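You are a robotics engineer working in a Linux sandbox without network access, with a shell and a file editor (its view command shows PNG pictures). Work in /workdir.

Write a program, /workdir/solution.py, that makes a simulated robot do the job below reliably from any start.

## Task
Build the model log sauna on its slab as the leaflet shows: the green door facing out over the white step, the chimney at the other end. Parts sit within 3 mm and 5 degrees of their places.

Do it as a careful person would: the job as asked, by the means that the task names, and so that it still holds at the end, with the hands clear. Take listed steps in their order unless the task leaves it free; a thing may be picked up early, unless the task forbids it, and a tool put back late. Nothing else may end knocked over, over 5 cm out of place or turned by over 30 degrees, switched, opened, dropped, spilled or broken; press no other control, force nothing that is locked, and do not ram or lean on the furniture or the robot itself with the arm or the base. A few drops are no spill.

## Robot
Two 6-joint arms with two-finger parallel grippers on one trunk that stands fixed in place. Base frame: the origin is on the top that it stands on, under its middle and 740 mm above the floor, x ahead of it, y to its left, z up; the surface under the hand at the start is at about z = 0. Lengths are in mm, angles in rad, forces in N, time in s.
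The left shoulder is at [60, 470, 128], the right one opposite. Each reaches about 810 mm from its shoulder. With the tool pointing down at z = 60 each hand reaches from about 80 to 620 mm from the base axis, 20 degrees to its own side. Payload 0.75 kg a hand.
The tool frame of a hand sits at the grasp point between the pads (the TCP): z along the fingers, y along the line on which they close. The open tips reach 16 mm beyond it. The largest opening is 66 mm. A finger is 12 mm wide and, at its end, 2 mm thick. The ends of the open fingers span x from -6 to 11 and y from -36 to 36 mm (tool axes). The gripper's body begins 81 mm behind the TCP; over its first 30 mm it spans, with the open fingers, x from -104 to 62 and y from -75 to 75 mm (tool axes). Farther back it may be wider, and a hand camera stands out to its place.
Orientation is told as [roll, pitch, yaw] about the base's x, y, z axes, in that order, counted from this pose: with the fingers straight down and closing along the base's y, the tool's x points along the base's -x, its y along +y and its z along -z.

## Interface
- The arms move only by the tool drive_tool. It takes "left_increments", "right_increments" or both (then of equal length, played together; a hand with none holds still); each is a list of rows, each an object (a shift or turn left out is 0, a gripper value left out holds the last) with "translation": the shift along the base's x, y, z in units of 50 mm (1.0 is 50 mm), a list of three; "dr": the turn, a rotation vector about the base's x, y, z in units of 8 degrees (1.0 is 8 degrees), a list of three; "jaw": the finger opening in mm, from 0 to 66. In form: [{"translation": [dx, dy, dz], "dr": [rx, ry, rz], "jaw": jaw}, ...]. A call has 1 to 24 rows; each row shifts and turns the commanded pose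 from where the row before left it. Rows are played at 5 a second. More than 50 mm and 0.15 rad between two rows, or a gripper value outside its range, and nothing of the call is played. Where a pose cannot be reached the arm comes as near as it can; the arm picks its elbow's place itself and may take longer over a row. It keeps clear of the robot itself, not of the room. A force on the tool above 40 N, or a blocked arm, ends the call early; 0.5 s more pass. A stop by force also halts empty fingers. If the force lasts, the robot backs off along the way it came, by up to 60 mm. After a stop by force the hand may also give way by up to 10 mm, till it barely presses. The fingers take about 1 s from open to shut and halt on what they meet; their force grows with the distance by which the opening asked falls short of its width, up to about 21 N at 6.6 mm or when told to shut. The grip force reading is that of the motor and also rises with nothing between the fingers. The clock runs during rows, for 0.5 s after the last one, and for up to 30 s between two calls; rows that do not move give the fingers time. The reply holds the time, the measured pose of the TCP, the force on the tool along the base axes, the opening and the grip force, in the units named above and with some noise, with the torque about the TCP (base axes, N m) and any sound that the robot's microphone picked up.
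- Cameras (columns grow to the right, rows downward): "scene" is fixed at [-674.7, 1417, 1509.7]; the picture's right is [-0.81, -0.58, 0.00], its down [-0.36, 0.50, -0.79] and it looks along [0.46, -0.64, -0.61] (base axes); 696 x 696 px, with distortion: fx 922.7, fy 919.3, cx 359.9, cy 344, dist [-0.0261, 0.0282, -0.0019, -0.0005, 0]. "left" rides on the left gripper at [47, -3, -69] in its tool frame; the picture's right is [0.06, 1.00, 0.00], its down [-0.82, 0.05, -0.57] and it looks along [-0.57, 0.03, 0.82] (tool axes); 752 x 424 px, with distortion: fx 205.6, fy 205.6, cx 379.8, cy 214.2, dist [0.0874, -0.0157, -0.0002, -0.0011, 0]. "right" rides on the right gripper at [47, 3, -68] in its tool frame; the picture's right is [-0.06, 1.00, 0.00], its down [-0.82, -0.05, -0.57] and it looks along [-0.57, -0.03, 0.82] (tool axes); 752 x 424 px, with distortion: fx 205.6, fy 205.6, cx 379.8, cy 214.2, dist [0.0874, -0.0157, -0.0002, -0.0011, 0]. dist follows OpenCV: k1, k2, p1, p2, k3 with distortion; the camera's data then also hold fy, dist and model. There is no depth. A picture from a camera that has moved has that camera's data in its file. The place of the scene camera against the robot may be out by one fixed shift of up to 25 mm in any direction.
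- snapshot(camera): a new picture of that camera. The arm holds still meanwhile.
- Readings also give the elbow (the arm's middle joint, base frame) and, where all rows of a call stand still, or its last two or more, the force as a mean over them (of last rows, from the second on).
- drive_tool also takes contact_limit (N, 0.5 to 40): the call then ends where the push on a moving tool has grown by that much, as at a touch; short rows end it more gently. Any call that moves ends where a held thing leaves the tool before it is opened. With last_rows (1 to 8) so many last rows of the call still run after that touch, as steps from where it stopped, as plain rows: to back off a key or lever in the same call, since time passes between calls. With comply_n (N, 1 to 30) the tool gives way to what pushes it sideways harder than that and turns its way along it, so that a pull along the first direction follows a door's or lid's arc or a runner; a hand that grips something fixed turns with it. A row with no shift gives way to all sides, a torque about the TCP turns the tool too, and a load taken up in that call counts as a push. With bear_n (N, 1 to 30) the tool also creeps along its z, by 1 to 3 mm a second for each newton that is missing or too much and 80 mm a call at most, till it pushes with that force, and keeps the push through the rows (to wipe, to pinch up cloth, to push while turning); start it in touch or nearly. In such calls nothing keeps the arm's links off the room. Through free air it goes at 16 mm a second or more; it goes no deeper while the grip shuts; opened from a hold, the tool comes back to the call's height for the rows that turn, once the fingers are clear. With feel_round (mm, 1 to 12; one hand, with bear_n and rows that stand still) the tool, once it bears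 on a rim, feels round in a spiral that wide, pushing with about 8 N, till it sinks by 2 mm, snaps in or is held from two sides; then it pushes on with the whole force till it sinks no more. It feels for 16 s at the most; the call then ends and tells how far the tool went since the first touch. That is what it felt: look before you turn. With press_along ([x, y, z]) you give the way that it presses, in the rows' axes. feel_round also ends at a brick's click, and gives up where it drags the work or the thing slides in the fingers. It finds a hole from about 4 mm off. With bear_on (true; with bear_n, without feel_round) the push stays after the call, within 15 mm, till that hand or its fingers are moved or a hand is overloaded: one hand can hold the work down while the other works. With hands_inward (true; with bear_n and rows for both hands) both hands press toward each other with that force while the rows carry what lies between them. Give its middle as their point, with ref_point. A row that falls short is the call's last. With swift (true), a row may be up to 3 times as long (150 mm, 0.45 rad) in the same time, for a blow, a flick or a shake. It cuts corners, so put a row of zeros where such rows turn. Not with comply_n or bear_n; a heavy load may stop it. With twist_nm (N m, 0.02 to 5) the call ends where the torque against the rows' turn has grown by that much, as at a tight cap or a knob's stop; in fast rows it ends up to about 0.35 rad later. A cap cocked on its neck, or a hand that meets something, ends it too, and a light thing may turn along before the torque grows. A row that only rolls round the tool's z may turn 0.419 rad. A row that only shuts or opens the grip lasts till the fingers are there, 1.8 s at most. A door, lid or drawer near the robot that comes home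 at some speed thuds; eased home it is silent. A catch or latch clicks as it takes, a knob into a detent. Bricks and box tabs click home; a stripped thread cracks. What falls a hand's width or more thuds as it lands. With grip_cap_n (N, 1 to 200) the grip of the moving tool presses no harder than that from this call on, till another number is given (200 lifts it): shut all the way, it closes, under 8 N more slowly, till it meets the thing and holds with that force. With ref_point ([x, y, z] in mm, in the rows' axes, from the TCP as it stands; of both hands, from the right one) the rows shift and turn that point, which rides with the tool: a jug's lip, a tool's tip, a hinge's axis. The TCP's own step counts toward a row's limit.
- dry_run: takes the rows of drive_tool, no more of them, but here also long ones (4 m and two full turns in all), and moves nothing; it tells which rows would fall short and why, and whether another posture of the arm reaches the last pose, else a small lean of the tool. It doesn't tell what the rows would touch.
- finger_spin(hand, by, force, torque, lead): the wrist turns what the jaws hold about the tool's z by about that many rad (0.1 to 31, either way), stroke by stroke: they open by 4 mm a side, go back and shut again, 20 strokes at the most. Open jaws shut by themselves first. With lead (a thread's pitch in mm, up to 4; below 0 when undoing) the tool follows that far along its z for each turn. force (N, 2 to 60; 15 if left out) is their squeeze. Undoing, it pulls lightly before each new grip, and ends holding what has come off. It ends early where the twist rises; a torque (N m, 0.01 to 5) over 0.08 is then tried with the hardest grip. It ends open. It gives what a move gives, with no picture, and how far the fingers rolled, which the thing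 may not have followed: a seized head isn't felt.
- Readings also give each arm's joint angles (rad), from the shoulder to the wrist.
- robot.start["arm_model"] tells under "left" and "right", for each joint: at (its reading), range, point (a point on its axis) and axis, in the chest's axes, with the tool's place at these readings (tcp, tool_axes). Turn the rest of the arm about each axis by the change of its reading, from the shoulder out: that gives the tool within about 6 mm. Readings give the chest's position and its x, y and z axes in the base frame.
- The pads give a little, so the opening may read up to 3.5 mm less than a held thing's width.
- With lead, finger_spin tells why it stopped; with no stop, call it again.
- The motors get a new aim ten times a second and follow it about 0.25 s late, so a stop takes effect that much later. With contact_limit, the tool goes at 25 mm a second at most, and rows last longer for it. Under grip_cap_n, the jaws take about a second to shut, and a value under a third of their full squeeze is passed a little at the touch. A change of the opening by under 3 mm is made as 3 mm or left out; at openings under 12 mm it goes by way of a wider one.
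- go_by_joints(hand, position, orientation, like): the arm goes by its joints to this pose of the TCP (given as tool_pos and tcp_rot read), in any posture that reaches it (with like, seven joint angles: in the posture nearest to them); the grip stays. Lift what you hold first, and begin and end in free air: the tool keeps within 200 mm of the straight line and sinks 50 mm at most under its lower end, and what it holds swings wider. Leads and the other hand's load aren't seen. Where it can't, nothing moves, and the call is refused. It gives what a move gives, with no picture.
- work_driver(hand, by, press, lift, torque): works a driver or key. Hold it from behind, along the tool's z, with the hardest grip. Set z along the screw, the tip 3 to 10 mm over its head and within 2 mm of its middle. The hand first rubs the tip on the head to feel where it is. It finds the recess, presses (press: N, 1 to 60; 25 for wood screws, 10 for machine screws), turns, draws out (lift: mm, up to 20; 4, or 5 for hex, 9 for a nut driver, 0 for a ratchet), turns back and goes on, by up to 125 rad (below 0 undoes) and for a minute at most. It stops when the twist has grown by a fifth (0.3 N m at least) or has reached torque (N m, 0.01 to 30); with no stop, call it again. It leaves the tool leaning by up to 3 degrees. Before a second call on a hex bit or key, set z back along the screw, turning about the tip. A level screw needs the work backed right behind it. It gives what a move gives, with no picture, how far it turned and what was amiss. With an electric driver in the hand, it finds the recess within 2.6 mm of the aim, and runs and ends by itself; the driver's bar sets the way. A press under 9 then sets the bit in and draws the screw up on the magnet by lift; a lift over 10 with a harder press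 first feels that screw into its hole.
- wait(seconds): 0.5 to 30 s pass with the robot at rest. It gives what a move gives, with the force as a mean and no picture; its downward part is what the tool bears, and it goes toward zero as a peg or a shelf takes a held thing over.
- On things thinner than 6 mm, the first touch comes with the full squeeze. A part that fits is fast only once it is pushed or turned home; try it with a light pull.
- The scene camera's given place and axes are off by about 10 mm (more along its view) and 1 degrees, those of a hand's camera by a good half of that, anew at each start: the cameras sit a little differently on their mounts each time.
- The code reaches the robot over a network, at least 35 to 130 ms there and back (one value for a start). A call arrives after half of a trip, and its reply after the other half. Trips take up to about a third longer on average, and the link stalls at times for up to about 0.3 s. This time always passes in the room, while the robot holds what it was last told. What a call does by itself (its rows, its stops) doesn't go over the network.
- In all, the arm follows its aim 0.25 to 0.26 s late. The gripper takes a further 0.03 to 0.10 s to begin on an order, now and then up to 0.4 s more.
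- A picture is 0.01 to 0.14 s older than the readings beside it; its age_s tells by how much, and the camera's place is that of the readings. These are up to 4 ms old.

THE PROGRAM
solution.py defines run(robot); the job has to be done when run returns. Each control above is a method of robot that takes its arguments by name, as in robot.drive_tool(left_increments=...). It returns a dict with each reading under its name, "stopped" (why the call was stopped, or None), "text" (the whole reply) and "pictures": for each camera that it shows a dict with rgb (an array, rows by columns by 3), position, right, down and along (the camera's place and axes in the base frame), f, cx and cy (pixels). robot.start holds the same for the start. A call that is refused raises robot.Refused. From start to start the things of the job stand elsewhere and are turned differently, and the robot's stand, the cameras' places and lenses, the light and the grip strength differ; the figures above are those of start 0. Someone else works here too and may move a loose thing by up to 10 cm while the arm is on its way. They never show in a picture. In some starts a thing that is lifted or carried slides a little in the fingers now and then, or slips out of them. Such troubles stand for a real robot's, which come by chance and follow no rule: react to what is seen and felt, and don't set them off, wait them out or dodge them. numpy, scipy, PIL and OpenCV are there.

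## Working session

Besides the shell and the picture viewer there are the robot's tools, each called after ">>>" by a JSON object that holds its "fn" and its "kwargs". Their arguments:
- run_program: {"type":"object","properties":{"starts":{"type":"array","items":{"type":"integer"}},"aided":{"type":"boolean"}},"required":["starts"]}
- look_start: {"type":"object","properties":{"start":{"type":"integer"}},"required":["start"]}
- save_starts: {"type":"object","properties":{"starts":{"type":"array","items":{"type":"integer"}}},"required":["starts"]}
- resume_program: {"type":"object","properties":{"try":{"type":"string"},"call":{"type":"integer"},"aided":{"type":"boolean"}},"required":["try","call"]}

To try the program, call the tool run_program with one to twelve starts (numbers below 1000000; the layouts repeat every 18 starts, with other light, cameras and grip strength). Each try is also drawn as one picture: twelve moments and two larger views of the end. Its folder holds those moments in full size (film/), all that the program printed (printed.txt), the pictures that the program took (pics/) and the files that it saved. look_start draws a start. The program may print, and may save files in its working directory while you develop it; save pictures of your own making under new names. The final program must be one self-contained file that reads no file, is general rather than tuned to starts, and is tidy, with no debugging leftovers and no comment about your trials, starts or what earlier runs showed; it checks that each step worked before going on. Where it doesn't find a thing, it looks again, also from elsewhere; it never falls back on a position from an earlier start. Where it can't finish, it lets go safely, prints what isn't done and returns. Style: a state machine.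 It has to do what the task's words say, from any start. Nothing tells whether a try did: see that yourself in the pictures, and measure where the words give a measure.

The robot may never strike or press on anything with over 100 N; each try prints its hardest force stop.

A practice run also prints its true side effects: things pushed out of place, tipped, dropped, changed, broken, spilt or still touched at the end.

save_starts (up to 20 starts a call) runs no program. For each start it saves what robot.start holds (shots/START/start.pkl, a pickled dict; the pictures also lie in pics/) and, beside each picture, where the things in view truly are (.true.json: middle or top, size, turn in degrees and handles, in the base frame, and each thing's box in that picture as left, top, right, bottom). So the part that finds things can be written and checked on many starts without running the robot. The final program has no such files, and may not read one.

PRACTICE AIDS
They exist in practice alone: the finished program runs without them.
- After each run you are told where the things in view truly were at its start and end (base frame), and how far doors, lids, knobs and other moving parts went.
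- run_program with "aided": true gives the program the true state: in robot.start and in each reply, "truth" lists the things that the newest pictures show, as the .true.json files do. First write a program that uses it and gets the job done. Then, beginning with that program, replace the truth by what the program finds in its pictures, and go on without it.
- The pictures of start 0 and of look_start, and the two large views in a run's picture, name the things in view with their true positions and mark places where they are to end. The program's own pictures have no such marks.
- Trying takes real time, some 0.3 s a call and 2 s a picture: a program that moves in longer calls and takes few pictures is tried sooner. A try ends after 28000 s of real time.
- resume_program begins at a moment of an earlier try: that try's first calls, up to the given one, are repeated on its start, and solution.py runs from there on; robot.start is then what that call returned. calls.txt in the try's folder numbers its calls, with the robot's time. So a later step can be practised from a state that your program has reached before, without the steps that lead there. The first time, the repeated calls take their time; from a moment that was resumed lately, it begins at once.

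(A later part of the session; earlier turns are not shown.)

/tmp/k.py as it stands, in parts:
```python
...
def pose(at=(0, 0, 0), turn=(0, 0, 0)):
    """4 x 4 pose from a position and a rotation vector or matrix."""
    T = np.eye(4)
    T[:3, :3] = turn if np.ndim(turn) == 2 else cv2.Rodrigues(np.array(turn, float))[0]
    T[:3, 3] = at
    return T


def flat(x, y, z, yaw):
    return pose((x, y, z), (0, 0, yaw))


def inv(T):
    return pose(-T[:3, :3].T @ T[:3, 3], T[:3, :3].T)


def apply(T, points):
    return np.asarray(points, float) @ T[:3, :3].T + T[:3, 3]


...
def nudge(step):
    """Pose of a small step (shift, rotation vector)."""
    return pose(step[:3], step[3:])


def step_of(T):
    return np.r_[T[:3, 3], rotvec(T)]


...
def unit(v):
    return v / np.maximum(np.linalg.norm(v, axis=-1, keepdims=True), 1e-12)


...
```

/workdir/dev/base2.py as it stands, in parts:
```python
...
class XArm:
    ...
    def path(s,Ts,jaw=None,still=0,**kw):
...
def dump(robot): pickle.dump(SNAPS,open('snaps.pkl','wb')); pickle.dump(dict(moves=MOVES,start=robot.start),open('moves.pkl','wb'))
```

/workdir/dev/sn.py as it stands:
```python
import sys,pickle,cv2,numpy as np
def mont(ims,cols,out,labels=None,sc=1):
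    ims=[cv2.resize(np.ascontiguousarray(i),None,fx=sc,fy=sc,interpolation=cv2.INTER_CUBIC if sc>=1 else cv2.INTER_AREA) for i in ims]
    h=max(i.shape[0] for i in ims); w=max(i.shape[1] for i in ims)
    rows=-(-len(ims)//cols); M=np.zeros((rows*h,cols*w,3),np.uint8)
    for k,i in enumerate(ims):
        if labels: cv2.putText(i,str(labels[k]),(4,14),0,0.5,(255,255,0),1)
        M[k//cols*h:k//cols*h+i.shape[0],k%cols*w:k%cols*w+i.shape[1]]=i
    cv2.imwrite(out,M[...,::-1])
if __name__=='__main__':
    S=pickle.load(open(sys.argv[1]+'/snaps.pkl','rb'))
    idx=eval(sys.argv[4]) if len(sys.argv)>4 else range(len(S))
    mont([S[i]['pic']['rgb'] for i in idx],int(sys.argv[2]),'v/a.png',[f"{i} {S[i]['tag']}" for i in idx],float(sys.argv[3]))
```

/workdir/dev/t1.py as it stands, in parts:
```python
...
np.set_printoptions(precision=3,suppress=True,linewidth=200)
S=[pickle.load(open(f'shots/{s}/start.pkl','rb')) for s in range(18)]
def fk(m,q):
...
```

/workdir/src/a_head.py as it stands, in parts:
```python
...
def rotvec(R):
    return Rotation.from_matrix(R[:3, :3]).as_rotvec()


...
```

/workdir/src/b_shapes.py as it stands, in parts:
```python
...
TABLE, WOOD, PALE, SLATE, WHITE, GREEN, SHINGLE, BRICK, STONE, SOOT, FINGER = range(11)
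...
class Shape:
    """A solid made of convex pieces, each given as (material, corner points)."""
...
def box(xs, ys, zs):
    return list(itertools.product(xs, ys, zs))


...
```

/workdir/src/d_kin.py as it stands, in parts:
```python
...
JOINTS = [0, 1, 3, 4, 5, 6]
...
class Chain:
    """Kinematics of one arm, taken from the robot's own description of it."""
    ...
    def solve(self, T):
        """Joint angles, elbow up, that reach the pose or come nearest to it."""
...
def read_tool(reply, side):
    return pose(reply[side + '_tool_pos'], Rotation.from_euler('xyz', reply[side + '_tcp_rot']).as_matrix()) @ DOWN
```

View /workdir/v/a.png

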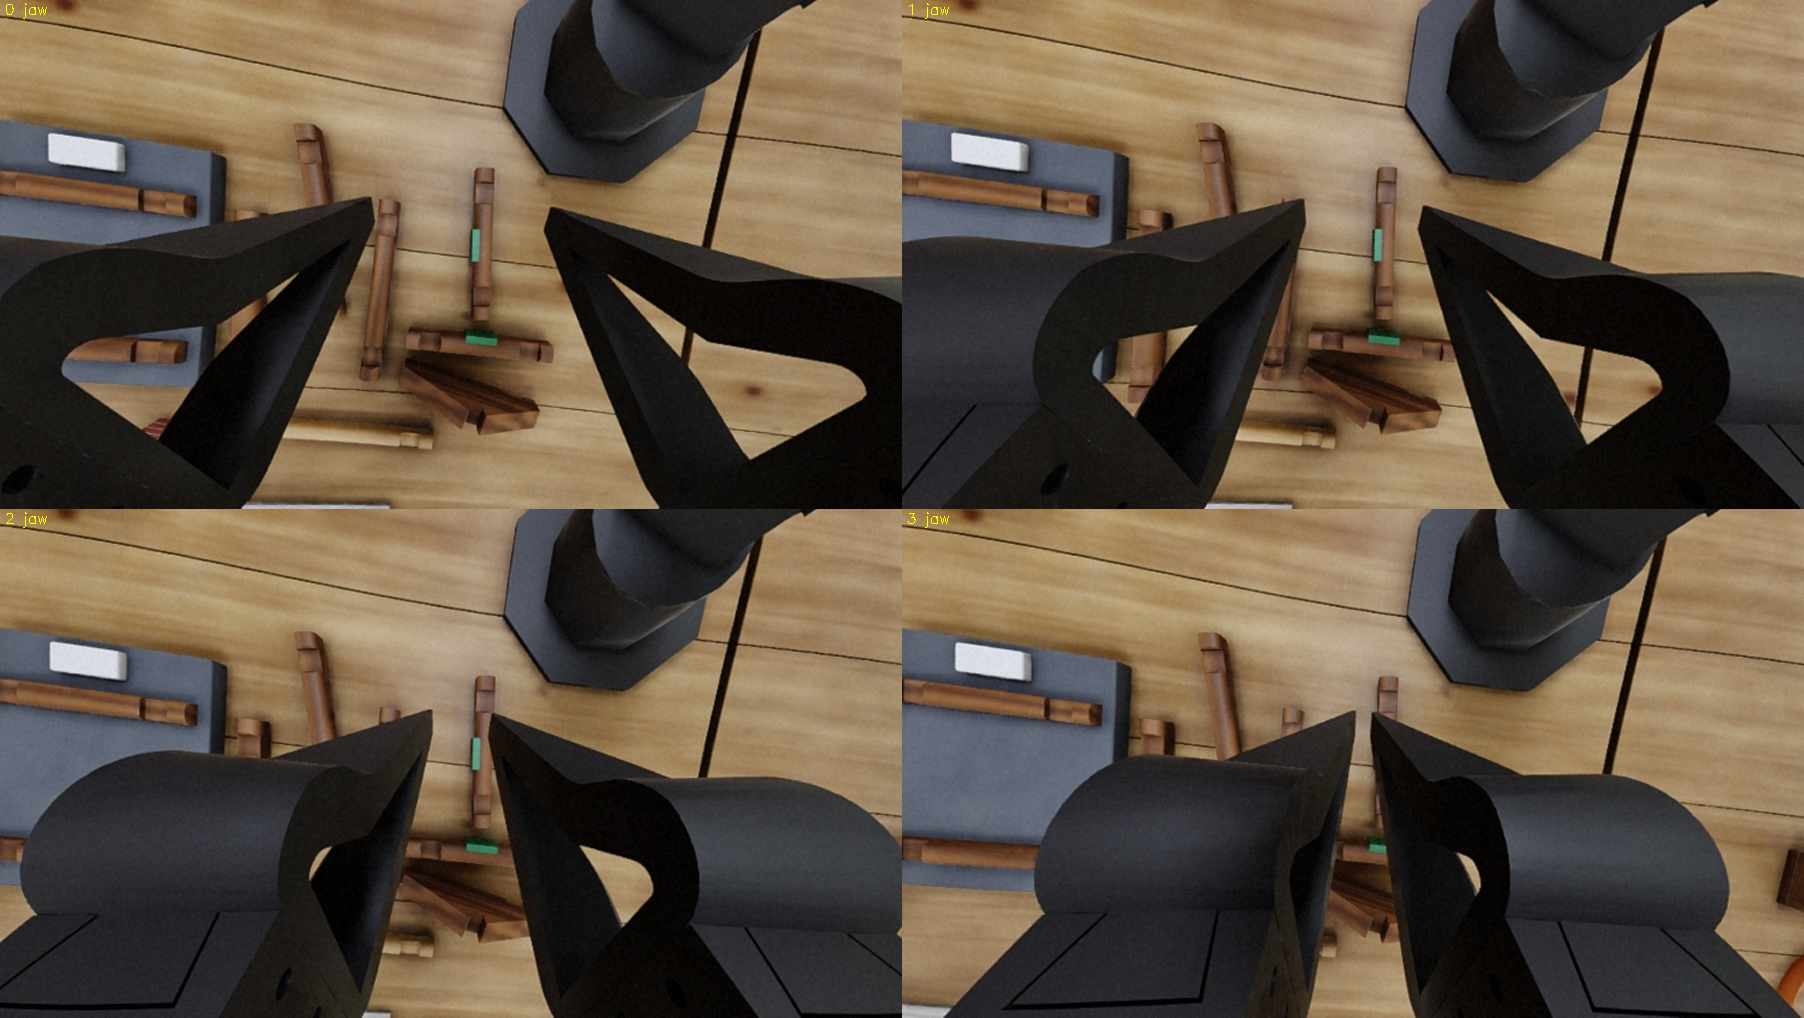

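```bash
cd /workdir; python3 - <<'EOF'
exec(open('src/a_head.py').read()+open('src/d_kin.py').read())
import pickle,sys
np.set_printoptions(precision=1,suppress=True,linewidth=200)
for s in (0,):
  D=pickle.load(open(f'runs/006_start{s}/moves.pkl','rb'))
  for h in ('left',):
    c=Chain(D['start'],h); prev=c.solve(read_tool(D['start'],h)); t=0
    for i,m in enumerate(D['moves'][:45]):
        if m['hand']!=h: continue
        qs=[prev]+[c.solve(T) for T in m['path']]
        e=np.array(m['read'][h+'_joint angles'])[JOINTS]-qs[-1]; d=qs[-1]-qs[-2]
        T=read_tool(m['read'],h)
        print(i,len(qs)-1,round(m['read']['t']-t,1),''.join('+' if x>.003 else '-' if x<-.003 else '0' for x in d),(e*1e3).round().astype(int),T[:3,3]-m['path'][-1][:3,3],(1e3*rotvec(T[:3,:3]@m['path'][-1][:3,:3].T)).round().astype(int))
        prev=qs[-1]; t=m['read']['t']
EOF
```

```text
0 25 6.2 --+0+- [-16   6 -31  21  22 -16] [ 1.5 -1.5  8. ] [-19  -5  -2]
2 15 10.6 ++-+++ [ -9 -13  -6   5  15   4] [-1.   1.6  6. ] [-6 -3 11]
3 1 1.5 000000 [ -9 -10  -9   7  16   6] [-0.6  1.3  6. ] [-6 -1 11]
4 1 3.3 000000 [ -9 -10  -9   7  16   6] [-0.3  1.3  6. ] [-6 -1 11]
5 1 3.2 000000 [ -9 -10 -11   7  16   6] [-0.1  1.1  6.1] [-6 -3 11]
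6 1 2.9 000000 [ -7 -10 -11   9  16   6] [-0.3  0.3  6.4] [-9 -3 11]
7 1 3.5 000000 [ -7 -10 -11   9  16   8] [-0.3  0.4  6.5] [-7 -3 14]
8 28 6.7 ++---- [-12   5  -4  26  28  -2] [-1.9  4.5 -1.2] [ 8 38 13]
9 2 2.1 00-0+0 [-12  10 -11  26  24   0] [-0.8  3.  -2.7] [ 6 35 10]
10 26 6.4 ++-00+ [  7  24 -35 -24  40  -1] [-0.   2.7 -3. ] [ 37 -10  -4]
11 3 2.3 0+-0+0 [  7  51 -90 -26  64   1] [ 0.8  0.5 -2.3] [ 36 -11   0]
12 30 7.3 --+0-- [ -6  35 -16  24  22  -4] [ -2.5   0.4 -13.7] [19 42  4]
13 2 2.1 00-0+0 [-6 33  3 24 16 -5] [ -3.8   2.5 -18.1] [28 49  0]
14 30 7.2 +-++-+ [  7  22 -12 -29  15  17] [ 1.   1.5 -8.3] [ 36 -12   1]
15 2 2.1 0-+0-- [  8  20  -5 -31  10  24] [ 1.4  2.7 -8.8] [ 37 -14   7]
16 2 2.3 0--0++ [ 10  20   6 -29   8  19] [ -1.    4.5 -12.3] [46 -7  2]
17 33 7.7 -+--+- [ -4  12 -10  26  30  -4] [-4.9  1.9 -3. ] [10 38  1]
18 2 2.1 0+-0+0 [ -4  27 -35  26  40  -4] [-3.7  0.1 -3.6] [10 38 -3]
19 7 2.0 +0+0-- [ -9  22 -48  17  50   1] [0.9 1.2 2.1] [10 28 12]
20 2 2.1 00-0+0 [ -9  32 -29  17  43  -1] [-1.1  4.2 -8.7] [30 40  8]
21 6 1.8 -+-0++ [ -6  23 -35  24  39 -13] [-3.   1.3 -2.3] [ 9 35 -9]
22 3 2.3 0+-0+0 [ -6  37 -66  24  47  -9] [-1.8 -0.5 -2.2] [ 2 29 -7]
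23 34 7.9 +-+0-+ [  3  36 -24 -21  29   2] [  2.1   1.3 -10.2] [45 -5 -2]
24 1 1.9 --+00- [ 10  32 -19 -21  24   9] [ -0.2   0.7 -10.4] [44 -5 -1]
25 4 2.5 --+0+- [ 12  32 -23 -24  25  12] [ -0.5  -0.8 -10. ] [44 -2  0]
26 13 4.3 -+++-- [  8 -14  11 -10  -5  14] [-2.4  0.3  3.5] [  0 -14   5]
27 2 2.1 0--0++ [  8   5  29  -8 -12   6] [ -4.9   2.9 -11. ] [22  6 -2]
28 19 4.4 +-+-0- [-12  22 -18  24  28  -8] [ 0.2  0.8 -4.3] [17 35  9]
29 17 5.1 0+-0++ [-1 -9 19 -5 -4 -7] [-0.1  4.  -0.9] [ 5 -3 -5]
30 1 1.9 -+-0+- [  9 -11  22  -5  -8   5] [-4.5  2.3 -1.5] [ 7 -4 -3]
31 2 2.2 00-0+0 [  7  -3  23  -5 -10   3] [-3.7  1.2 -5.5] [10 -2 -4]
32 7 1.9 -+-++- [  3 -12  26  -2 -10   4] [-3.1  2.3 -1.3] [5 0 3]
33 2 2.2 00-0++ [  3  -3  24  -2 -14  -7] [-2.8  1.4 -5.9] [ 7  3 -7]
34 11 2.8 ++---+ [  3 -10  24 -12   0  -7] [-0.9  4.8 -1.7] [19 -5 -7]
35 2 2.2 0+-0+0 [  3  -2  13 -12   2  -5] [ 0.1  2.8 -2.1] [16 -7 -7]
36 17 3.9 0-+0-+ [ 13  27 -19 -21  30   2] [-2.6  0.8 -7. ] [ 44  -3 -15]
37 2 2.2 0--0+0 [ 13  27  -4 -21  26   4] [ -3.6   3.4 -11.6] [ 54   2 -11]
38 9 2.3 -+++-- [ 14  -3  -9 -28  16  28] [-2.   0.2  3.5] [ 22 -18   7]
39 1 1.9 +000-+ [  8  -2  -7 -27  18  17] [-0.4  2.2  2.9] [ 24 -14   0]
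40 2 2.2 0--0++ [  8  16   5 -25  12  15] [-2.2  3.9 -9.6] [41  1  1]
41 12 3.0 ++--+- [ -1 -12  23   0  -5   7] [-1.   4.3 -0.7] [5 2 9]
42 2 2.1 0--0+0 [ -1  -1  33   0 -14   4] [-1.   4.5 -9.8] [16  7  5]
43 16 3.8 ++-0+- [-12  12 -16  23  26   0] [ 0.8  2.8 -1.4] [11 30 10]
44 32 8.7 --++-+ [ 14  29 -18 -30  25  14] [ -2.4  -0.5 -11.9] [46  2 -7]
```

```bash
cd /workdir; cat > src/c_edges.py <<'EOF'
# ---------------------------------------------------------------- outlines in pictures

# Each material's brightness, red-to-green and green-to-blue ratio, as logarithms.
COLOURS = np.array([(4.85, .18, .29), (4.4, .38, .33), (5.2, .12, .25), (4.4, -.06, -.14), (5.4, 0, -.02),
                    (4.4, -.55, .3), (4.65, 0, -.02), (4.1, .6, .15), (4.8, 0, 0), (3.7, 0, 0), (3.4, .03, .05)])
TO_COLOUR = np.array([(1 / 3, 1 / 3, 1 / 3), (1, -1, 0), (0, 1, -1)])
SHADING = np.diag([.3, .04, .06]) ** 2 + np.outer([0, .04, .06], [0, .04, .06])
BLACK_LEVEL = 12.


class Lens:
    def __init__(self, picture):
        self.focal, self.centre = np.array([picture['f'], picture['fy']]), np.array([picture['cx'], picture['cy']])
        self.dist, self.size = np.array(picture['dist'], float), np.array(picture['rgb'].shape[1::-1])
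        matrix = np.array([[self.focal[0], 0, self.centre[0]], [0, self.focal[1], self.centre[1]], [0, 0, 1]])
        grid = np.stack(np.meshgrid(*[np.arange(1.5, n, 4) for n in self.size]), -1)
        until = (cv2.TERM_CRITERIA_COUNT, 50, 0)
        plane = cv2.undistortPointsIter(grid.reshape(-1, 1, 2), matrix, self.dist, None, None, until).reshape(grid.shape)
        self.rays = np.dstack([plane, np.ones(grid.shape[:2])])
        self.widest = (plane ** 2).sum(-1).max()

    def project(self, points):
        """Pixels of points in the camera's frame; far off the picture for those it cannot see."""
        x, y = np.moveaxis(points[..., :2] / np.maximum(points[..., 2:], 1e-6), -1, 0)
        k1, k2, p1, p2, k3 = self.dist
        r2 = x * x + y * y
        gain = 1 + r2 * (k1 + r2 * (k2 + r2 * k3))
        bent = np.stack([x * gain + 2 * p1 * x * y + p2 * (r2 + 2 * x * x), y * gain + p1 * (r2 + 2 * y * y) + 2 * p2 * x * y], -1)
        return np.where((r2 < self.widest)[..., None], bent * self.focal + self.centre, -1e4)


def sample(image, pixels, border=0):
    flat_pixels = pixels.reshape(-1, 2).astype(np.float32)
    padded = np.resize(flat_pixels, (-(-len(flat_pixels) // 512), 512, 2))
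    values = cv2.remap(image, padded, None, cv2.INTER_LINEAR, borderValue=(border,) * 4)
    return values.reshape(-1, *image.shape[2:])[:len(flat_pixels)].reshape(pixels.shape[:-1] + image.shape[2:])


def cast(scene, rays):
    """First hit of each ray among the (shape, pose in the camera's frame) of a scene."""
    depth, material = np.full(len(rays), np.inf), np.full(len(rays), TABLE)
    normal, index = np.zeros((len(rays), 3)), np.full(len(rays), -1)
    for k, (shape, T) in enumerate(scene):
        d, m, n = shape.cast(inv(T)[:3, 3], rays @ T[:3, :3])
        hit = d < depth
        depth[hit], material[hit], normal[hit], index[hit] = d[hit], m[hit], n[hit] @ T[:3, :3].T, k
    return depth, material, normal, index


class Outline:
    """Points on the visible edges of some members of a scene, and the materials on both sides."""

    def __init__(self, lens, clear, scene, members, spacing=5.):
        columns = []
        for k in members:
            shape, T = scene[k]
            a, b = shape.points[shape.ends.T]
            facing = np.einsum('efk,ek->ef', shape.normals, inv(T)[:3, 3] - a) > 0
            edges = np.flatnonzero((facing[:, 0] != facing[:, 1]) | (facing[:, 0] & shape.sharp))
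            length = np.linalg.norm(b - a, axis=1)[edges]
            counts = np.where(length > 2.4, np.ceil(length / 1.2), 0).astype(int)
            edge = np.repeat(edges, counts)
            share = np.concatenate([np.zeros(0)] + [(np.arange(n) + 0.5) / n for n in counts])
            local = a[edge] + share[:, None] * (b - a)[edge]
            columns.append((np.full(len(edge), k), edge, share, local, apply(T, local), unit(b - a)[edge] @ T[:3, :3].T))
        self.member, self.edge, self.share, self.local, self.point, self.along = map(np.concatenate, zip(*columns))
        self.pixel = lens.project(self.point)
        self.tangent = (lens.project(self.point + 0.05 * self.along) - self.pixel) / 0.05
        stride = 1.2 * np.linalg.norm(self.tangent, axis=1)
        seen = (self.pixel > 0).all(1) & (self.pixel < lens.size - 1).all(1) & (stride > 0.15) & (stride < 100)
        travelled = np.cumsum(np.where(seen, stride, 0)) // spacing
        self.keep(seen & (np.diff(travelled, prepend=-1) > 0))
        if len(self.point):
            self.keep(sample(clear, self.pixel) > 0.99)
        self.tangent = unit(self.tangent)
        self.normal = self.tangent[:, ::-1] * (1, -1)
        across = unit(np.cross(self.point, self.along))
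        rate = ((lens.project(self.point + 0.05 * across) - self.pixel) * self.normal).sum(1) / 0.05
        self.across = across / np.where(abs(rate) > 1e-3, rate, 1e-3)[:, None]
        sides = [cast(scene, self.point + s * 0.4 * self.across) for s in (-1, 1)]
        depth, self.material, normal, index = (np.stack(pair, 1) for pair in zip(*sides))
        distance = np.linalg.norm(self.point, axis=1)
        behind = (depth.clip(0, 9) - 1) * distance[:, None]
        near = np.minimum(behind[:, 0], behind[:, 1])
        self.step = abs(behind[:, 0] - behind[:, 1]) > 3
        differ = self.step | (self.material[:, 0] != self.material[:, 1]) | ((normal[:, 0] * normal[:, 1]).sum(1) < 0.65)
        own = ((index == self.member[:, None]) & (behind < 9)).any(1)
        self.keep((near > -1.5) & own & differ)

    def keep(self, chosen):
        vars(self).update({name: column[chosen] for name, column in vars(self).items()})

    def responses(self, image, clear, reach):
        """Colours and edge strength along each point's normal, in steps of one pixel."""
        offsets = np.arange(-reach - 3, reach + 4)
        line = self.pixel[:, None] + offsets[:, None] * self.normal[:, None]
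        profile = sum(sample(image, line + t * self.tangent[:, None]) for t in (-1.5, 0, 1.5)) / 3
        slope = profile[:, 2:] - profile[:, :-2]
        level = (profile[:, 2:] + profile[:, :-2]) / 2
        change = COLOURS[self.material[:, 1]] - COLOURS[self.material[:, 0]]
        same = self.material[:, 0] == self.material[:, 1]
        change[same] = (0.4, 0, 0)
        axis = change @ np.linalg.inv(SHADING)
        axis = (axis / (axis * change).sum(1, keepdims=True)) @ TO_COLOUR
        strength = np.einsum('nkc,nc->nk', slope / level, axis)
        strength[same] = abs(strength[same])
        free = sample(clear, line) > 0.99
        return slope, level, axis, same, np.where(free[:, 2:] & free[:, :-2], strength, 0)

    def match(self, image, clear, reach):
        """Finds each point's edge in the picture: sets its offset in pixels, its weight and its plane of sight."""
        slope, level, axis, same, strength = self.responses(image, clear, reach)
        offsets, rows = np.arange(-reach, reach + 1), np.arange(len(strength))
        inner = strength[:, 2:-2]
        peaks = np.where((inner >= strength[:, 1:-3]) & (inner >= strength[:, 3:-1]), inner.clip(0, 1), 0)
        best = (peaks * np.exp(-0.5 * (offsets / (0.8 * reach)) ** 2)).argmax(1)
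        height = peaks[rows, best]
        window = slope[rows[:, None], best[:, None] + np.arange(5)] / level[rows, best + 2][:, None]
        fine = np.einsum('nkc,nc->nk', window, axis)
        fine *= np.sign(fine[:, 2:3])
        top = fine[:, 1:4].argmax(1) + 1
        left, middle, right = (fine[rows, top + k] for k in (-1, 0, 1))
        vertex = (0.5 * (left - right) / np.minimum(left - 2 * middle + right, -1e-6)).clip(-0.7, 0.7)
        self.offset = offsets[best] + top - 2 + vertex
        self.weight = ((height - 0.1) / 0.2).clip(0, 1) * np.where(same, 0.3, 1)
        sight = unit(np.cross(self.point + self.offset[:, None] * self.across, self.along))
        self.sight = sight / (sight * self.across).sum(1, keepdims=True)


EOF
cat > dev/lib.py <<'EOF'
import pickle,sys,json,time,glob
exec(''.join(open(f).read() for f in sorted(glob.glob('/workdir/src/[a-d]_*.py'))))
np.set_printoptions(precision=2,suppress=True,linewidth=200)
sys.path.insert(0,'/workdir/dev')
from sn import mont
KIND={'slate slab':'slab','long log':'long','short log':'short','door log':'door','gable':'gable','ridge beam':'beam','model roof':'roof','model chimney':'chimney'}
REST={'long':11.7,'short':11.7,'door':11.7,'beam':8.5}
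def truth_bodies(things):
    out=[]
    for t in things:
        k=KIND.get(t['name'])
        if k:
            T=flat(t['centre'][0],t['centre'][1],REST.get(k,0),np.radians(t['yaw']))
            if k=='door': T=T@pose((0,1.5,0))
            out.append([k,T])
    return out
def truth(s): return truth_bodies(json.load(open(f'/workdir/shots/{s%18}/pics/000_scene.true.json'))['things'])
def cam_pose(p):
    U,_,V=np.linalg.svd(np.c_[p['right'],p['down'],p['along']]); return pose(p['position'],U@V)
def prep(p): return p['rgb'].astype(np.float32)+BLACK_LEVEL
def draw(rgb,o,sc=2,crop=None,gain=1.3):
    im=cv2.resize((255*(rgb/255.)**(1/gain)).astype(np.uint8),None,fx=sc,fy=sc,interpolation=cv2.INTER_CUBIC)
    for i in range(len(o.pixel)):
        p=(o.pixel[i]+.5)*sc-.5
        w=o.weight[i] if hasattr(o,'weight') else 1
        if hasattr(o,'offset') and w>0:
            q=p+o.offset[i]*o.normal[i]*sc; cv2.line(im,tuple(np.round(p*16).astype(int).tolist()),tuple(np.round(q*16).astype(int).tolist()),(255,0,255),1,cv2.LINE_8,4)
        cv2.circle(im,tuple(np.round(p*16).astype(int).tolist()),16,(0,255,0) if w>.5 else (0,255,255) if w>0 else (255,0,0),-1,cv2.LINE_8,4)
    if crop: im=im[crop[1]*sc:crop[3]*sc,crop[0]*sc:crop[2]*sc]
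    return np.ascontiguousarray(im)
FD=dict(z1=-25.,x0=6.,x1=14.,x0b=6.,x1b=14.,t0=2.,t1=17.,i1=0.,tz=16.)
def finger_pieces(d,s=1):
    return [(FINGER,[(x,s*y,d['tz']) for x in(-d['x0b'],d['x0']) for y in(0,d['t0'])]+[(x,s*y,d['z1']) for x in(-d['x1b'],d['x1']) for y in(d['i1'],d['t1'])])]
EOF
python3 - <<'EOF'
exec(open('dev/lib.py').read())
S=pickle.load(open('runs/006_start0/snaps.pkl','rb'))
ims=[]
for i in (0,2):
    sn=S[i]; p=sn['pic']; lens=Lens(p); M=inv(read_tool(sn['read'],'left'))@cam_pose(p); w=sn['read']['left_gripper_width']
    scene=[(Shape(finger_pieces(FD,s)),inv(M)@pose((0,s*w/2,0))) for s in(-1,1)]
    clear=np.ones(p['rgb'].shape[:2],np.float32)
    t=time.time(); o=Outline(lens,clear,scene,[0,1]); o.match(prep(p),clear,6); print(time.time()-t,len(o.pixel))
    ims.append(draw(p['rgb'],o,2,(150,120,620,424),2))
mont(ims,2,'v/a.png')
EOF
```

```text
0.016855239868164062 239
0.013578176498413086 188
```

View /workdir/v/a.png

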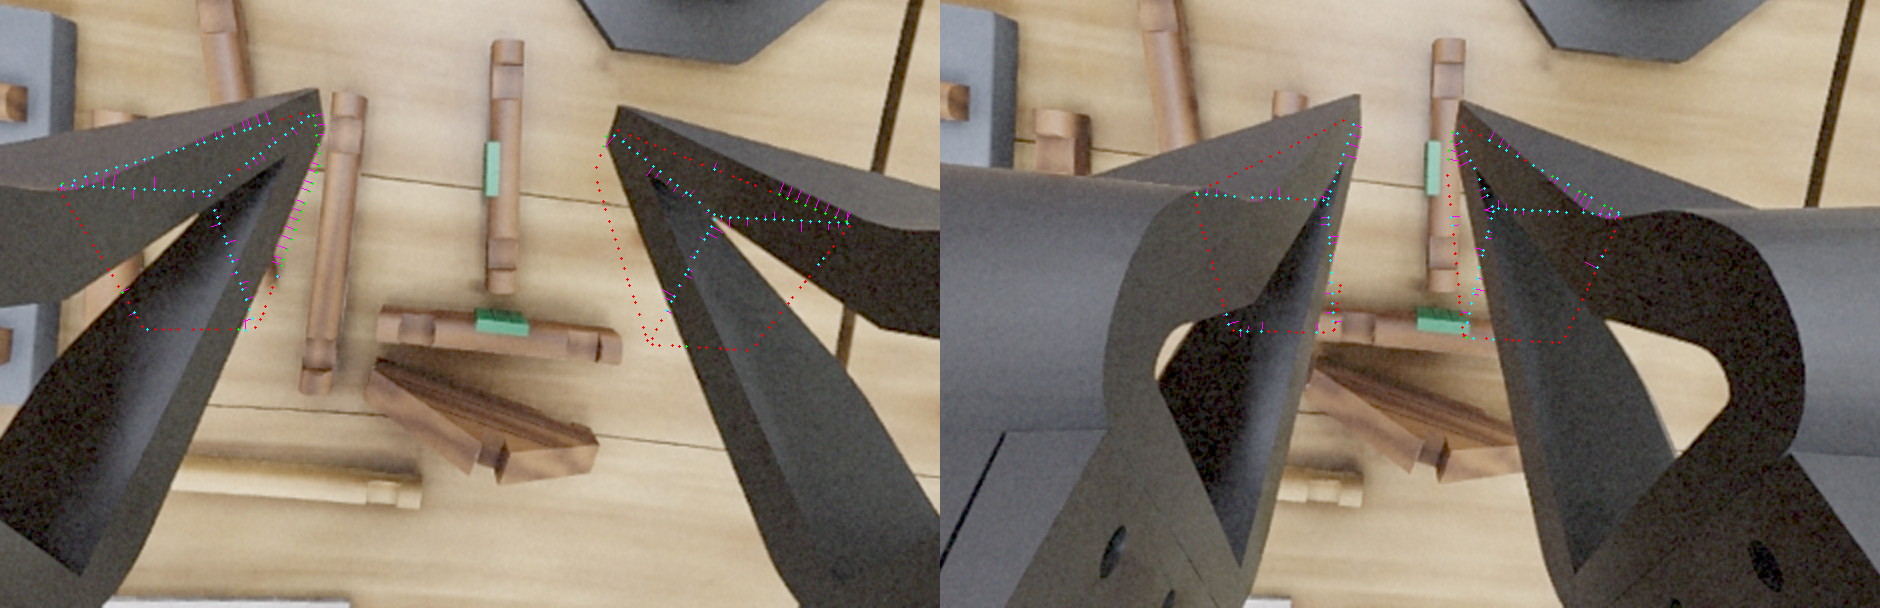

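```bash
cd /workdir; cat > dev/fing.py <<'EOF'
exec(open('dev/lib.py').read())
def und(p,uv):
    K=np.array([[p['f'],0,p['cx']],[0,p['fy'],p['cy']],[0,0,1.]])
    x=cv2.undistortPointsIter(np.array(uv,float).reshape(-1,1,2),K,np.array(p['dist']),None,None,(1,50,0)).reshape(-1,2)
    return np.c_[x,np.ones(len(x))]
def edge_pts(g,start,direction,n,thr):
    t=np.arange(n)*0.5; P=start+t[:,None]*direction; v=sample(g,P)
    i=np.flatnonzero(v<thr)
    if not len(i) or i[0]<8 or i[0]>n-9: return None
    i=i[0]; lo=v[i+6]; hi=v[i-8]; 
    if hi-lo<40: return None
    mid=(lo+hi)/2; j=i-8+np.flatnonzero(v[i-8:]<mid)[0]
    return P[j-1]+(P[j]-P[j-1])*(v[j-1]-mid)/(v[j-1]-v[j])
def plane(R):
    best=None; rng=np.random.default_rng(0)
    for _ in range(200):
        a,b=R[rng.choice(len(R),2,replace=False)]; n=unit(np.cross(a,b)); inl=abs(R@n)<0.003
        if best is None or inl.sum()>best.sum(): best=inl
    return np.linalg.svd(R[best])[2][2],R[best]
def lines(p,w):
    g=cv2.GaussianBlur(p['rgb'].max(2).astype(np.float32),(0,0),0.7)
    dark=cv2.morphologyEx((g<72).astype(np.uint8),cv2.MORPH_OPEN,np.ones((5,5)))
    n,lab,st,_=cv2.connectedComponentsWithStats(dark); out={}
    return g
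for s in (0,3,10):
  S=pickle.load(open(f'runs/006_start{s}/snaps.pkl','rb'))
  J=[x for x in S if x['tag']=='jaw']
  for h in('left','right'):
    JJ=[x for x in J if x['hand']==h]
    ims=[x['pic']['rgb'][140:260,230:530] for x in JJ]
    globals().setdefault('ALL',[]).extend(ims)
mont([(255*(i/255.)**.6).astype(np.uint8) for i in ALL],4,'v/a.png',sc=1.5)
EOF
python3 dev/fing.py
```

```text
(no output)
```

View /workdir/v/a.png

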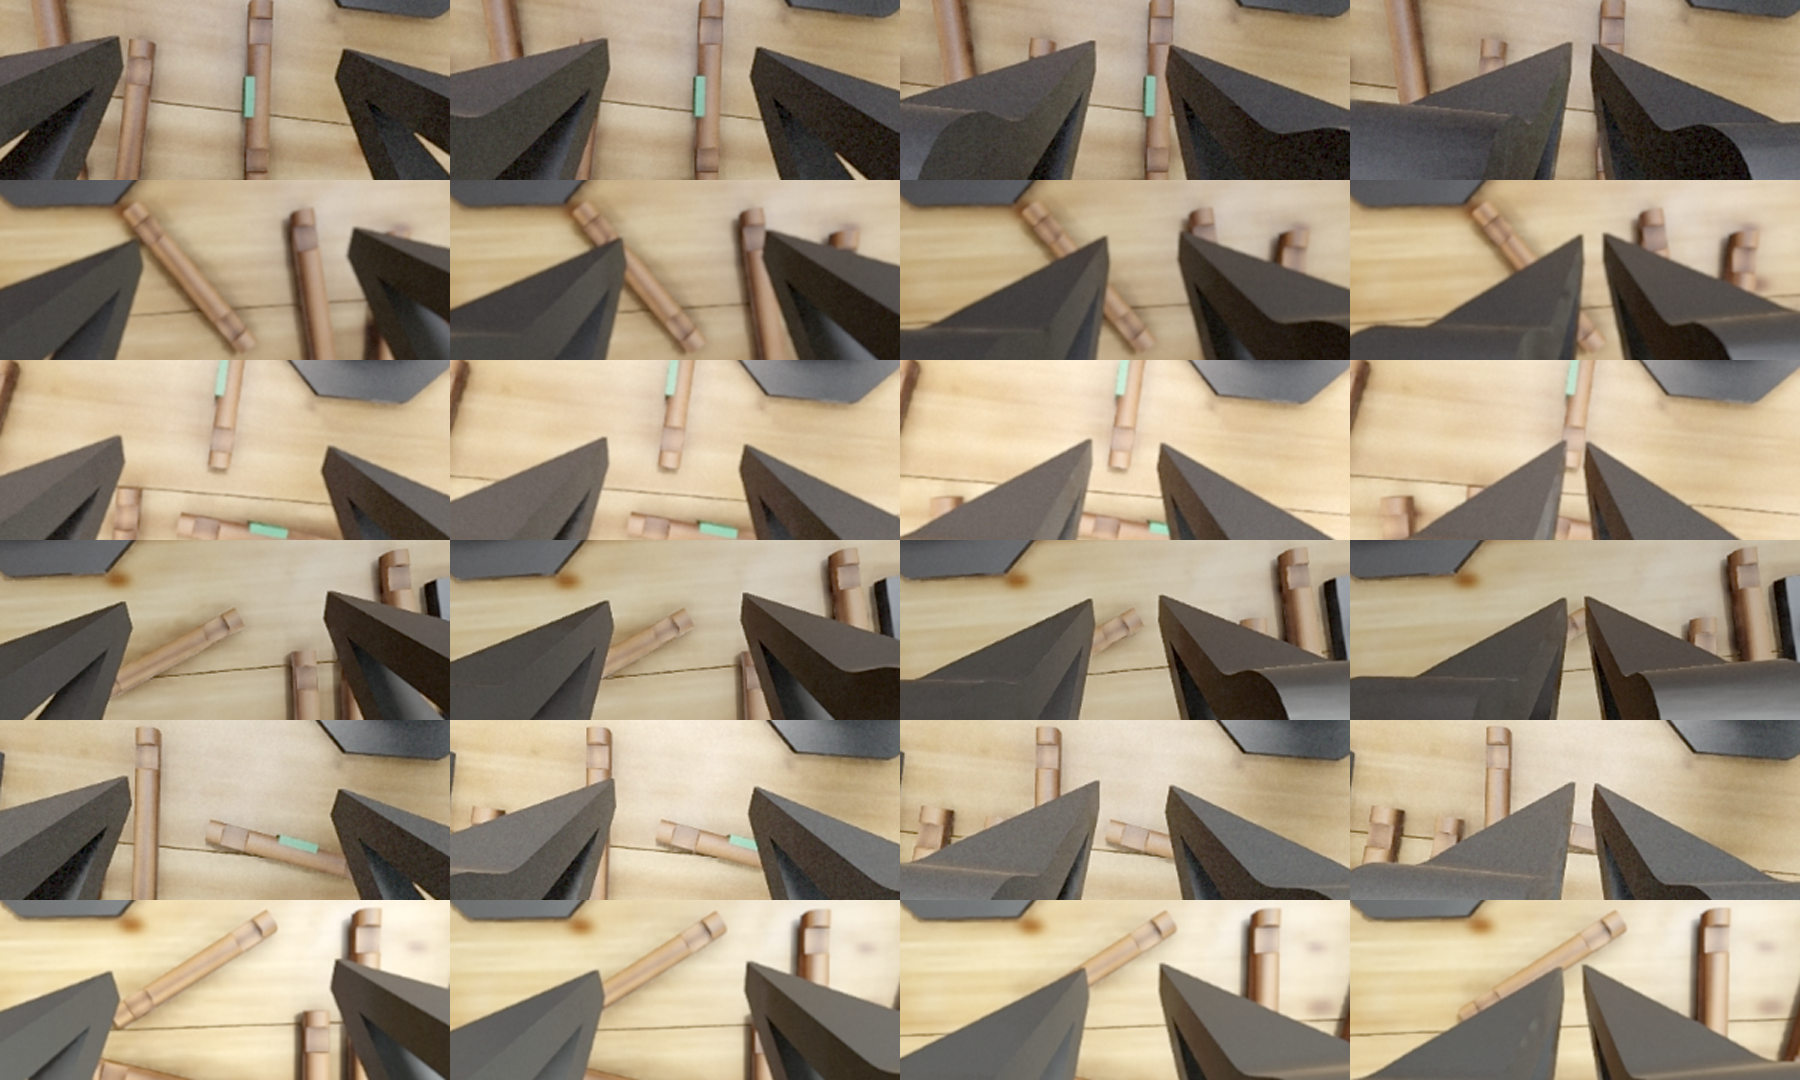

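```bash
cd /workdir; cat > dev/fing.py <<'EOF'
exec(open('dev/lib.py').read())
views=[]
for s in (0,3,10):
  S=pickle.load(open(f'runs/006_start{s}/snaps.pkl','rb'))
  for x in S:
    if x['tag']=='jaw': h=x['hand']; views.append(((s,h),x['pic'],x['read'][h+'_gripper_width']))
NOM={}
for s in range(18):
  d=pickle.load(open(f'shots/{s}/start.pkl','rb'))
  for h in('left','right'):
    views.append(((s,h),d['pictures'][h],d[h+'_gripper_width'])); NOM[(s,h)]=inv(read_tool(d,h))@cam_pose(d['pictures'][h])
lens=Lens(views[0][1]); clear=np.ones((424,752),np.float32)
FD=dict(z1=-20.,x0=6.,x1=17.,x0b=6.,x1b=17.,t0=1.,t1=20.,i1=2.,tz=16.,i0=0.)
def finger_pieces(d,s=1):
    return [(FINGER,[(d['x0'],s*d['i0'],d['tz']),(-d['x0b'],s*d['i0'],d['tz']),(-d['x1b'],s*d['i1'],d['z1']),(d['x0'],s*d['t0'],d['tz']),(d['x1'],s*d['t1'],d['z1']),(-d['x0b'],s*d['t0'],d['tz'])])]
keys=list(NOM); M={k:NOM[k].copy() for k in keys}
free=['x0','x0b','x1','x1b','t0','t1','i1','tz','i0']
FD0=dict(FD)
for it,reach in enumerate([25,25,20,12,8,5,4,3,3,3]):
    sh={s:Shape(finger_pieces(FD,s)) for s in(-1,1)}
    n=6*len(keys)+len(free); H=np.zeros((n,n)); g=np.zeros(n); res=[]; ims=[]
    for key,p,w in views:
        Ts=[inv(M[key])@pose((0,s*w/2,0)) for s in(-1,1)]
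        o=Outline(lens,clear,[(sh[-1],Ts[0]),(sh[1],Ts[1])],[0,1],3)
        e=np.array([sorted(sh[2*m-1].ends[k]) for m,k in zip(o.member,o.edge)])
        o.keep(np.array([tuple(x) in((0,1),(1,2),(3,4)) for x in e])&(o.local[:,2]>-17))
        o.match(prep(p),clear,reach)
        X=apply(M[key],o.point); N=o.sight@M[key][:3,:3].T
        r=(o.sight*o.point).sum(1)
        J=np.zeros((len(r),n)); i=6*keys.index(key)
        J[:,i:i+6]=-np.c_[o.sight,np.cross(o.point,o.sight)]
        for a,nm in enumerate(free):
            d2=dict(FD); d2[nm]+=1
            for m in(0,1):
                s=2*m-1; dP=np.array(finger_pieces(d2,s)[0][1])-sh[s].points; sel=o.member==m; en=sh[s].ends[o.edge[sel]]
                dX=dP[en[:,0]]*(1-o.share[sel,None])+dP[en[:,1]]*o.share[sel,None]
                J[sel,6*len(keys)+a]=(dX*N[sel]).sum(1)
        wt=o.weight/(1+(r/(reach/4))**2)
        H+=J.T@(J*wt[:,None]); g+=J.T@(wt*r); res.append(r[o.weight>.5])
        if it==9 and len(ims)<40: ims.append(draw(p['rgb'],o,2,(180,140,580,300),2))
    for k,key in enumerate(keys):
        W=np.r_[[1/3.]*3,[1/0.006]*3]**2*3; H[6*k:6*k+6,6*k:6*k+6]+=np.diag(W); g[6*k:6*k+6]+=W*step_of(inv(NOM[key])@M[key])
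    for a,nm in enumerate(free):
        W=(1e4 if it<4 and nm in('x0','x0b','t0','tz','i0') else 0.01); H[6*len(keys)+a,6*len(keys)+a]+=W; g[6*len(keys)+a]+=W*(FD[nm]-FD0[nm])
    dx=-np.linalg.solve(H,g)
    for k,key in enumerate(keys): M[key]=M[key]@nudge(dx[6*k:6*k+6])
    for a,nm in enumerate(free): FD[nm]+=dx[6*len(keys)+a]
    if FD['t0']<FD['i0']+.05: FD['t0']=FD['i0']+.05
    print(reach,np.median(abs(np.concatenate(res))).round(2),{k:round(float(v),2) for k,v in FD.items()})
E=np.array([step_of(M[k]@inv(NOM[k])) for k in keys]); E2=np.array([step_of(inv(NOM[k])@M[k]) for k in keys])
print('cam shift in tool axes',np.array([M[k][:3,3]-NOM[k][:3,3] for k in keys])[:12]); print(E2.std(0)*[1,1,1,57,57,57],E2.mean(0)*[1,1,1,57,57,57])
print([round(float(np.median(abs(r))),2) for r in res])
pickle.dump(M,open('dev/mounts.pkl','wb'))
mont([ims[i] for i in(0,3,5,10,16,22)],2,'v/a.png')
EOF
python3 dev/fing.py
```

```text
25 6.35 {'z1': -20.0, 'x0': 5.96, 'x1': 18.54, 'x0b': 5.96, 'x1b': 17.42, 't0': 0.98, 't1': -3.87, 'i1': 3.49, 'tz': 16.0, 'i0': 0.01}
25 1.41 {'z1': -20.0, 'x0': 5.96, 'x1': 17.8, 'x0b': 5.96, 'x1b': 13.21, 't0': 0.98, 't1': -2.72, 'i1': 1.16, 'tz': 16.0, 'i0': 0.02}
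20 0.67 {'z1': -20.0, 'x0': 5.96, 'x1': 17.67, 'x0b': 5.95, 'x1b': 13.78, 't0': 0.98, 't1': -1.95, 'i1': 1.74, 'tz': 16.0, 'i0': 0.03}
12 0.61 {'z1': -20.0, 'x0': 5.96, 'x1': 17.07, 'x0b': 5.95, 'x1b': 15.15, 't0': 0.98, 't1': 0.21, 'i1': 2.44, 'tz': 16.0, 'i0': 0.04}
8 0.52 {'z1': -20.0, 'x0': 8.6, 'x1': 19.09, 'x0b': 2.02, 'x1b': 13.83, 't0': -0.04, 't1': 2.91, 'i1': 2.94, 'tz': 15.44, 'i0': -0.15}
5 0.25 {'z1': -20.0, 'x0': 8.49, 'x1': 16.59, 'x0b': 2.05, 'x1b': 14.9, 't0': -0.01, 't1': 11.15, 'i1': 3.46, 'tz': 15.62, 'i0': -0.06}
4 0.17 {'z1': -20.0, 'x0': 8.06, 'x1': 15.12, 'x0b': 2.05, 'x1b': 15.07, 't0': 0.64, 't1': 16.39, 'i1': 3.54, 'tz': 15.66, 'i0': -0.06}
3 0.14 {'z1': -20.0, 'x0': 7.83, 'x1': 14.86, 'x0b': 2.05, 'x1b': 15.07, 't0': 1.35, 't1': 17.47, 'i1': 3.54, 'tz': 15.68, 'i0': -0.06}
3 0.1 {'z1': -20.0, 'x0': 7.8, 'x1': 14.88, 'x0b': 2.05, 'x1b': 15.06, 't0': 1.47, 't1': 17.46, 'i1': 3.54, 'tz': 15.7, 'i0': -0.05}
3 0.1 {'z1': -20.0, 'x0': 7.79, 'x1': 14.9, 'x0b': 2.04, 'x1b': 15.06, 't0': 1.51, 't1': 17.45, 'i1': 3.54, 'tz': 15.73, 'i0': -0.05}
cam shift in tool axes [[ -3.15  -1.38  -2.3 ]
 [  1.79  -5.37  -3.43]
 [  5.28  -8.52  -6.25]
 [ -3.59   1.1   -3.25]
 [  6.73  -0.92   1.76]
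 [  5.02  -0.2  -13.35]
 [  9.88  -1.05  -2.35]
 [  4.24   0.25  -9.17]
 [  2.73   3.39  -5.19]
 [  4.06  -1.4   -1.26]
 [ -5.55  -0.65   5.91]
 [-10.49   0.33   8.45]]
[2.77 3.11 6.58 0.11 0.12 0.36] [-0.17 -0.02  0.   -0.    0.03 -0.04]
[0.09, 0.1, 0.12, 0.1, 0.13, 0.15, 0.12, 0.13, 0.1, 0.1, 0.14, 0.15, 0.07, 0.07, 0.09, 0.12, 0.1, 0.07, 0.12, 0.09, 0.06, 0.06, 0.08, 0.14, 0.09, 0.09, 0.12, 0.09, 0.1, 0.18, 0.08, 0.11, 0.16, 0.11, 0.09, 0.33, 0.07, 0.11, 0.09, 0.09, 0.09, 0.09, 0.1, 0.19, 0.1, 0.09, 0.09, 0.12, 0.13, 0.48, 0.33, 0.1, 0.1, 0.31, 0.08, 0.1, 0.11, 0.09, 0.07, 0.06]
```

View /workdir/v/a.png

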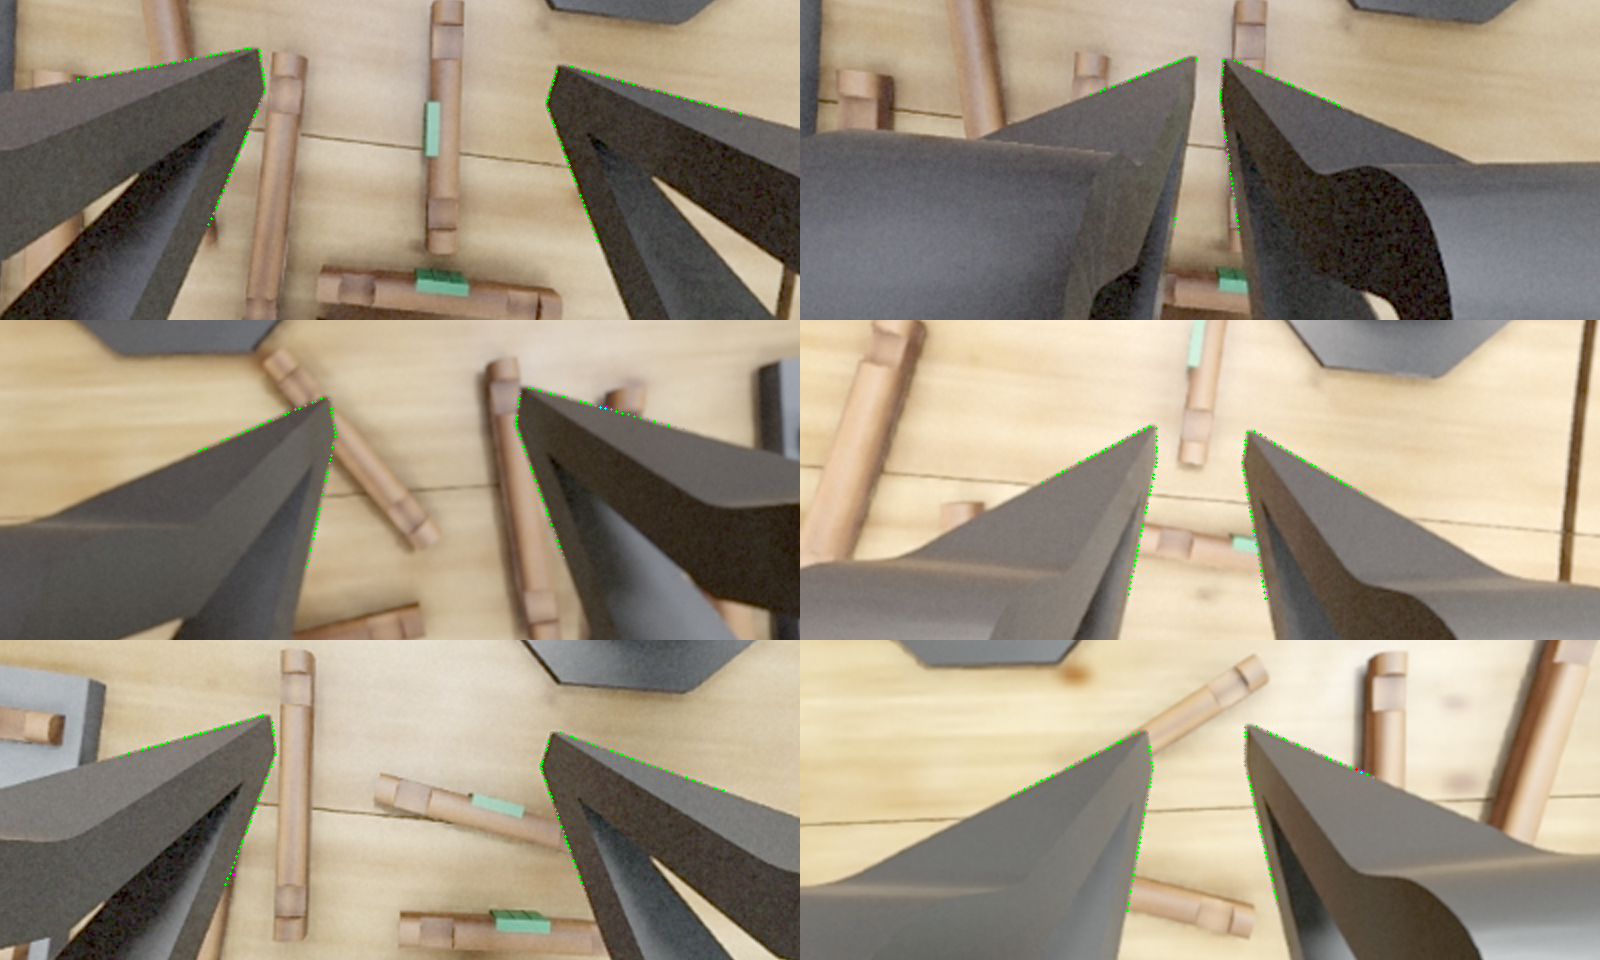

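```bash
cd /workdir; python3 - <<'EOF'
exec(open('dev/lib.py').read())
M=pickle.load(open('dev/mounts.pkl','rb'))
d=pickle.load(open('shots/0/start.pkl','rb')); lens=Lens(d['pictures']['left'])
for key,(u,v) in {(0,'left'):(230,205),(0,'right'):(230,238.7),(3,'right'):(230,240),(10,'left'):(230,231),(3,'left'):(230,266)}.items():
    r=M[key][:3,:3]@sample(lens.rays.astype(np.float32),(np.array([[u,v]])-1.5)/4)[0]; o=M[key][:3,3]
    print(key,o,[ (z,round(o[0]+r[0]*(z-o[2])/r[2],1)) for z in(-35,-40,-45,-50,-55,-60)])
EOF
cat >> src/b_shapes.py <<'EOF'
def finger(s):
    """A finger's pointed end in the tool's frame, with the jaws shut. Its first five corners give its outline."""
    return Shape([(FINGER, [(-15.06, s * 3.54, -20), (-2.04, 0, 15.73), (7.79, 0, 15.73), (7.79, s * 1.5, 15.73),
                            (14.9, s * 17.45, -20), (-2.04, s * 1.5, 15.73)])])


def whole_finger(s):
    tip = [(x, s * y, 15.73) for x in (-2.04, 7.79) for y in (0, 1.5)]
    return Shape([(FINGER, tip + [(-26, s * 6, -50), (-26, s * 31, -50), (21, s * 31, -50), (21, s * 6, -50)]),
                  (FINGER, box((-40, 30), (s * 5.5, s * 120), (-47, -100)))])


EOF
cat >> dev/lib.py <<'EOF'
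WF={s:whole_finger(s) for s in(-1,1)}
def clear_mask(lens,M,w):
    d=cast([(WF[s],inv(M)@pose((0,s*w/2,0))) for s in(-1,1)],lens.rays.reshape(-1,3))[0].reshape(lens.rays.shape[:2])
    m=cv2.resize(np.isinf(d).astype(np.float32),tuple(lens.size),interpolation=cv2.INTER_LINEAR)
    return cv2.erode((m>0.5).astype(np.float32),np.ones((5,5)))
EOF
python3 - <<'EOF'
exec(open('dev/lib.py').read())
M=pickle.load(open('dev/mounts.pkl','rb')); ims=[]
for s,i in((0,0),(0,2),(3,2),(10,61),(10,60),(3,59)):
    x=pickle.load(open(f'runs/006_start{s}/snaps.pkl','rb'))[i]; h=x['hand']; lens=Lens(x['pic'])
    t=time.time(); m=clear_mask(lens,M[(s,h)],x['read'][h+'_gripper_width']); print(time.time()-t)
    im=x['pic']['rgb'].copy(); im[...,0]=np.where(m<.5,im[...,0]//2+100,im[...,0]); ims.append(im)
mont(ims,3,'v/a.png',sc=.7)
EOF
```

```text
(0, 'left') [ 43.5   -4.53 -70.92] [(-35, np.float64(18.9)), (-40, np.float64(22.3)), (-45, np.float64(25.8)), (-50, np.float64(29.2)), (-55, np.float64(32.6)), (-60, np.float64(36.0))]
(0, 'right') [ 48.75  -2.58 -72.13] [(-35, np.float64(17.4)), (-40, np.float64(21.6)), (-45, np.float64(25.8)), (-50, np.float64(30.0)), (-55, np.float64(34.3)), (-60, np.float64(38.5))]
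(3, 'right') [ 51.28   3.   -77.97] [(-35, np.float64(15.0)), (-40, np.float64(19.3)), (-45, np.float64(23.5)), (-50, np.float64(27.7)), (-55, np.float64(31.9)), (-60, np.float64(36.1))]
(10, 'left') [ 50.77  -6.17 -72.67] [(-35, np.float64(17.7)), (-40, np.float64(22.1)), (-45, np.float64(26.5)), (-50, np.float64(30.9)), (-55, np.float64(35.3)), (-60, np.float64(39.7))]
(3, 'left') [ 55.93  -4.   -71.08] [(-35, np.float64(13.7)), (-40, np.float64(19.5)), (-45, np.float64(25.4)), (-50, np.float64(31.2)), (-55, np.float64(37.1)), (-60, np.float64(43.0))]
0.03288078308105469
0.0294342041015625
0.024857759475708008
0.02456498146057129
0.024555206298828125
0.02350783348083496
```

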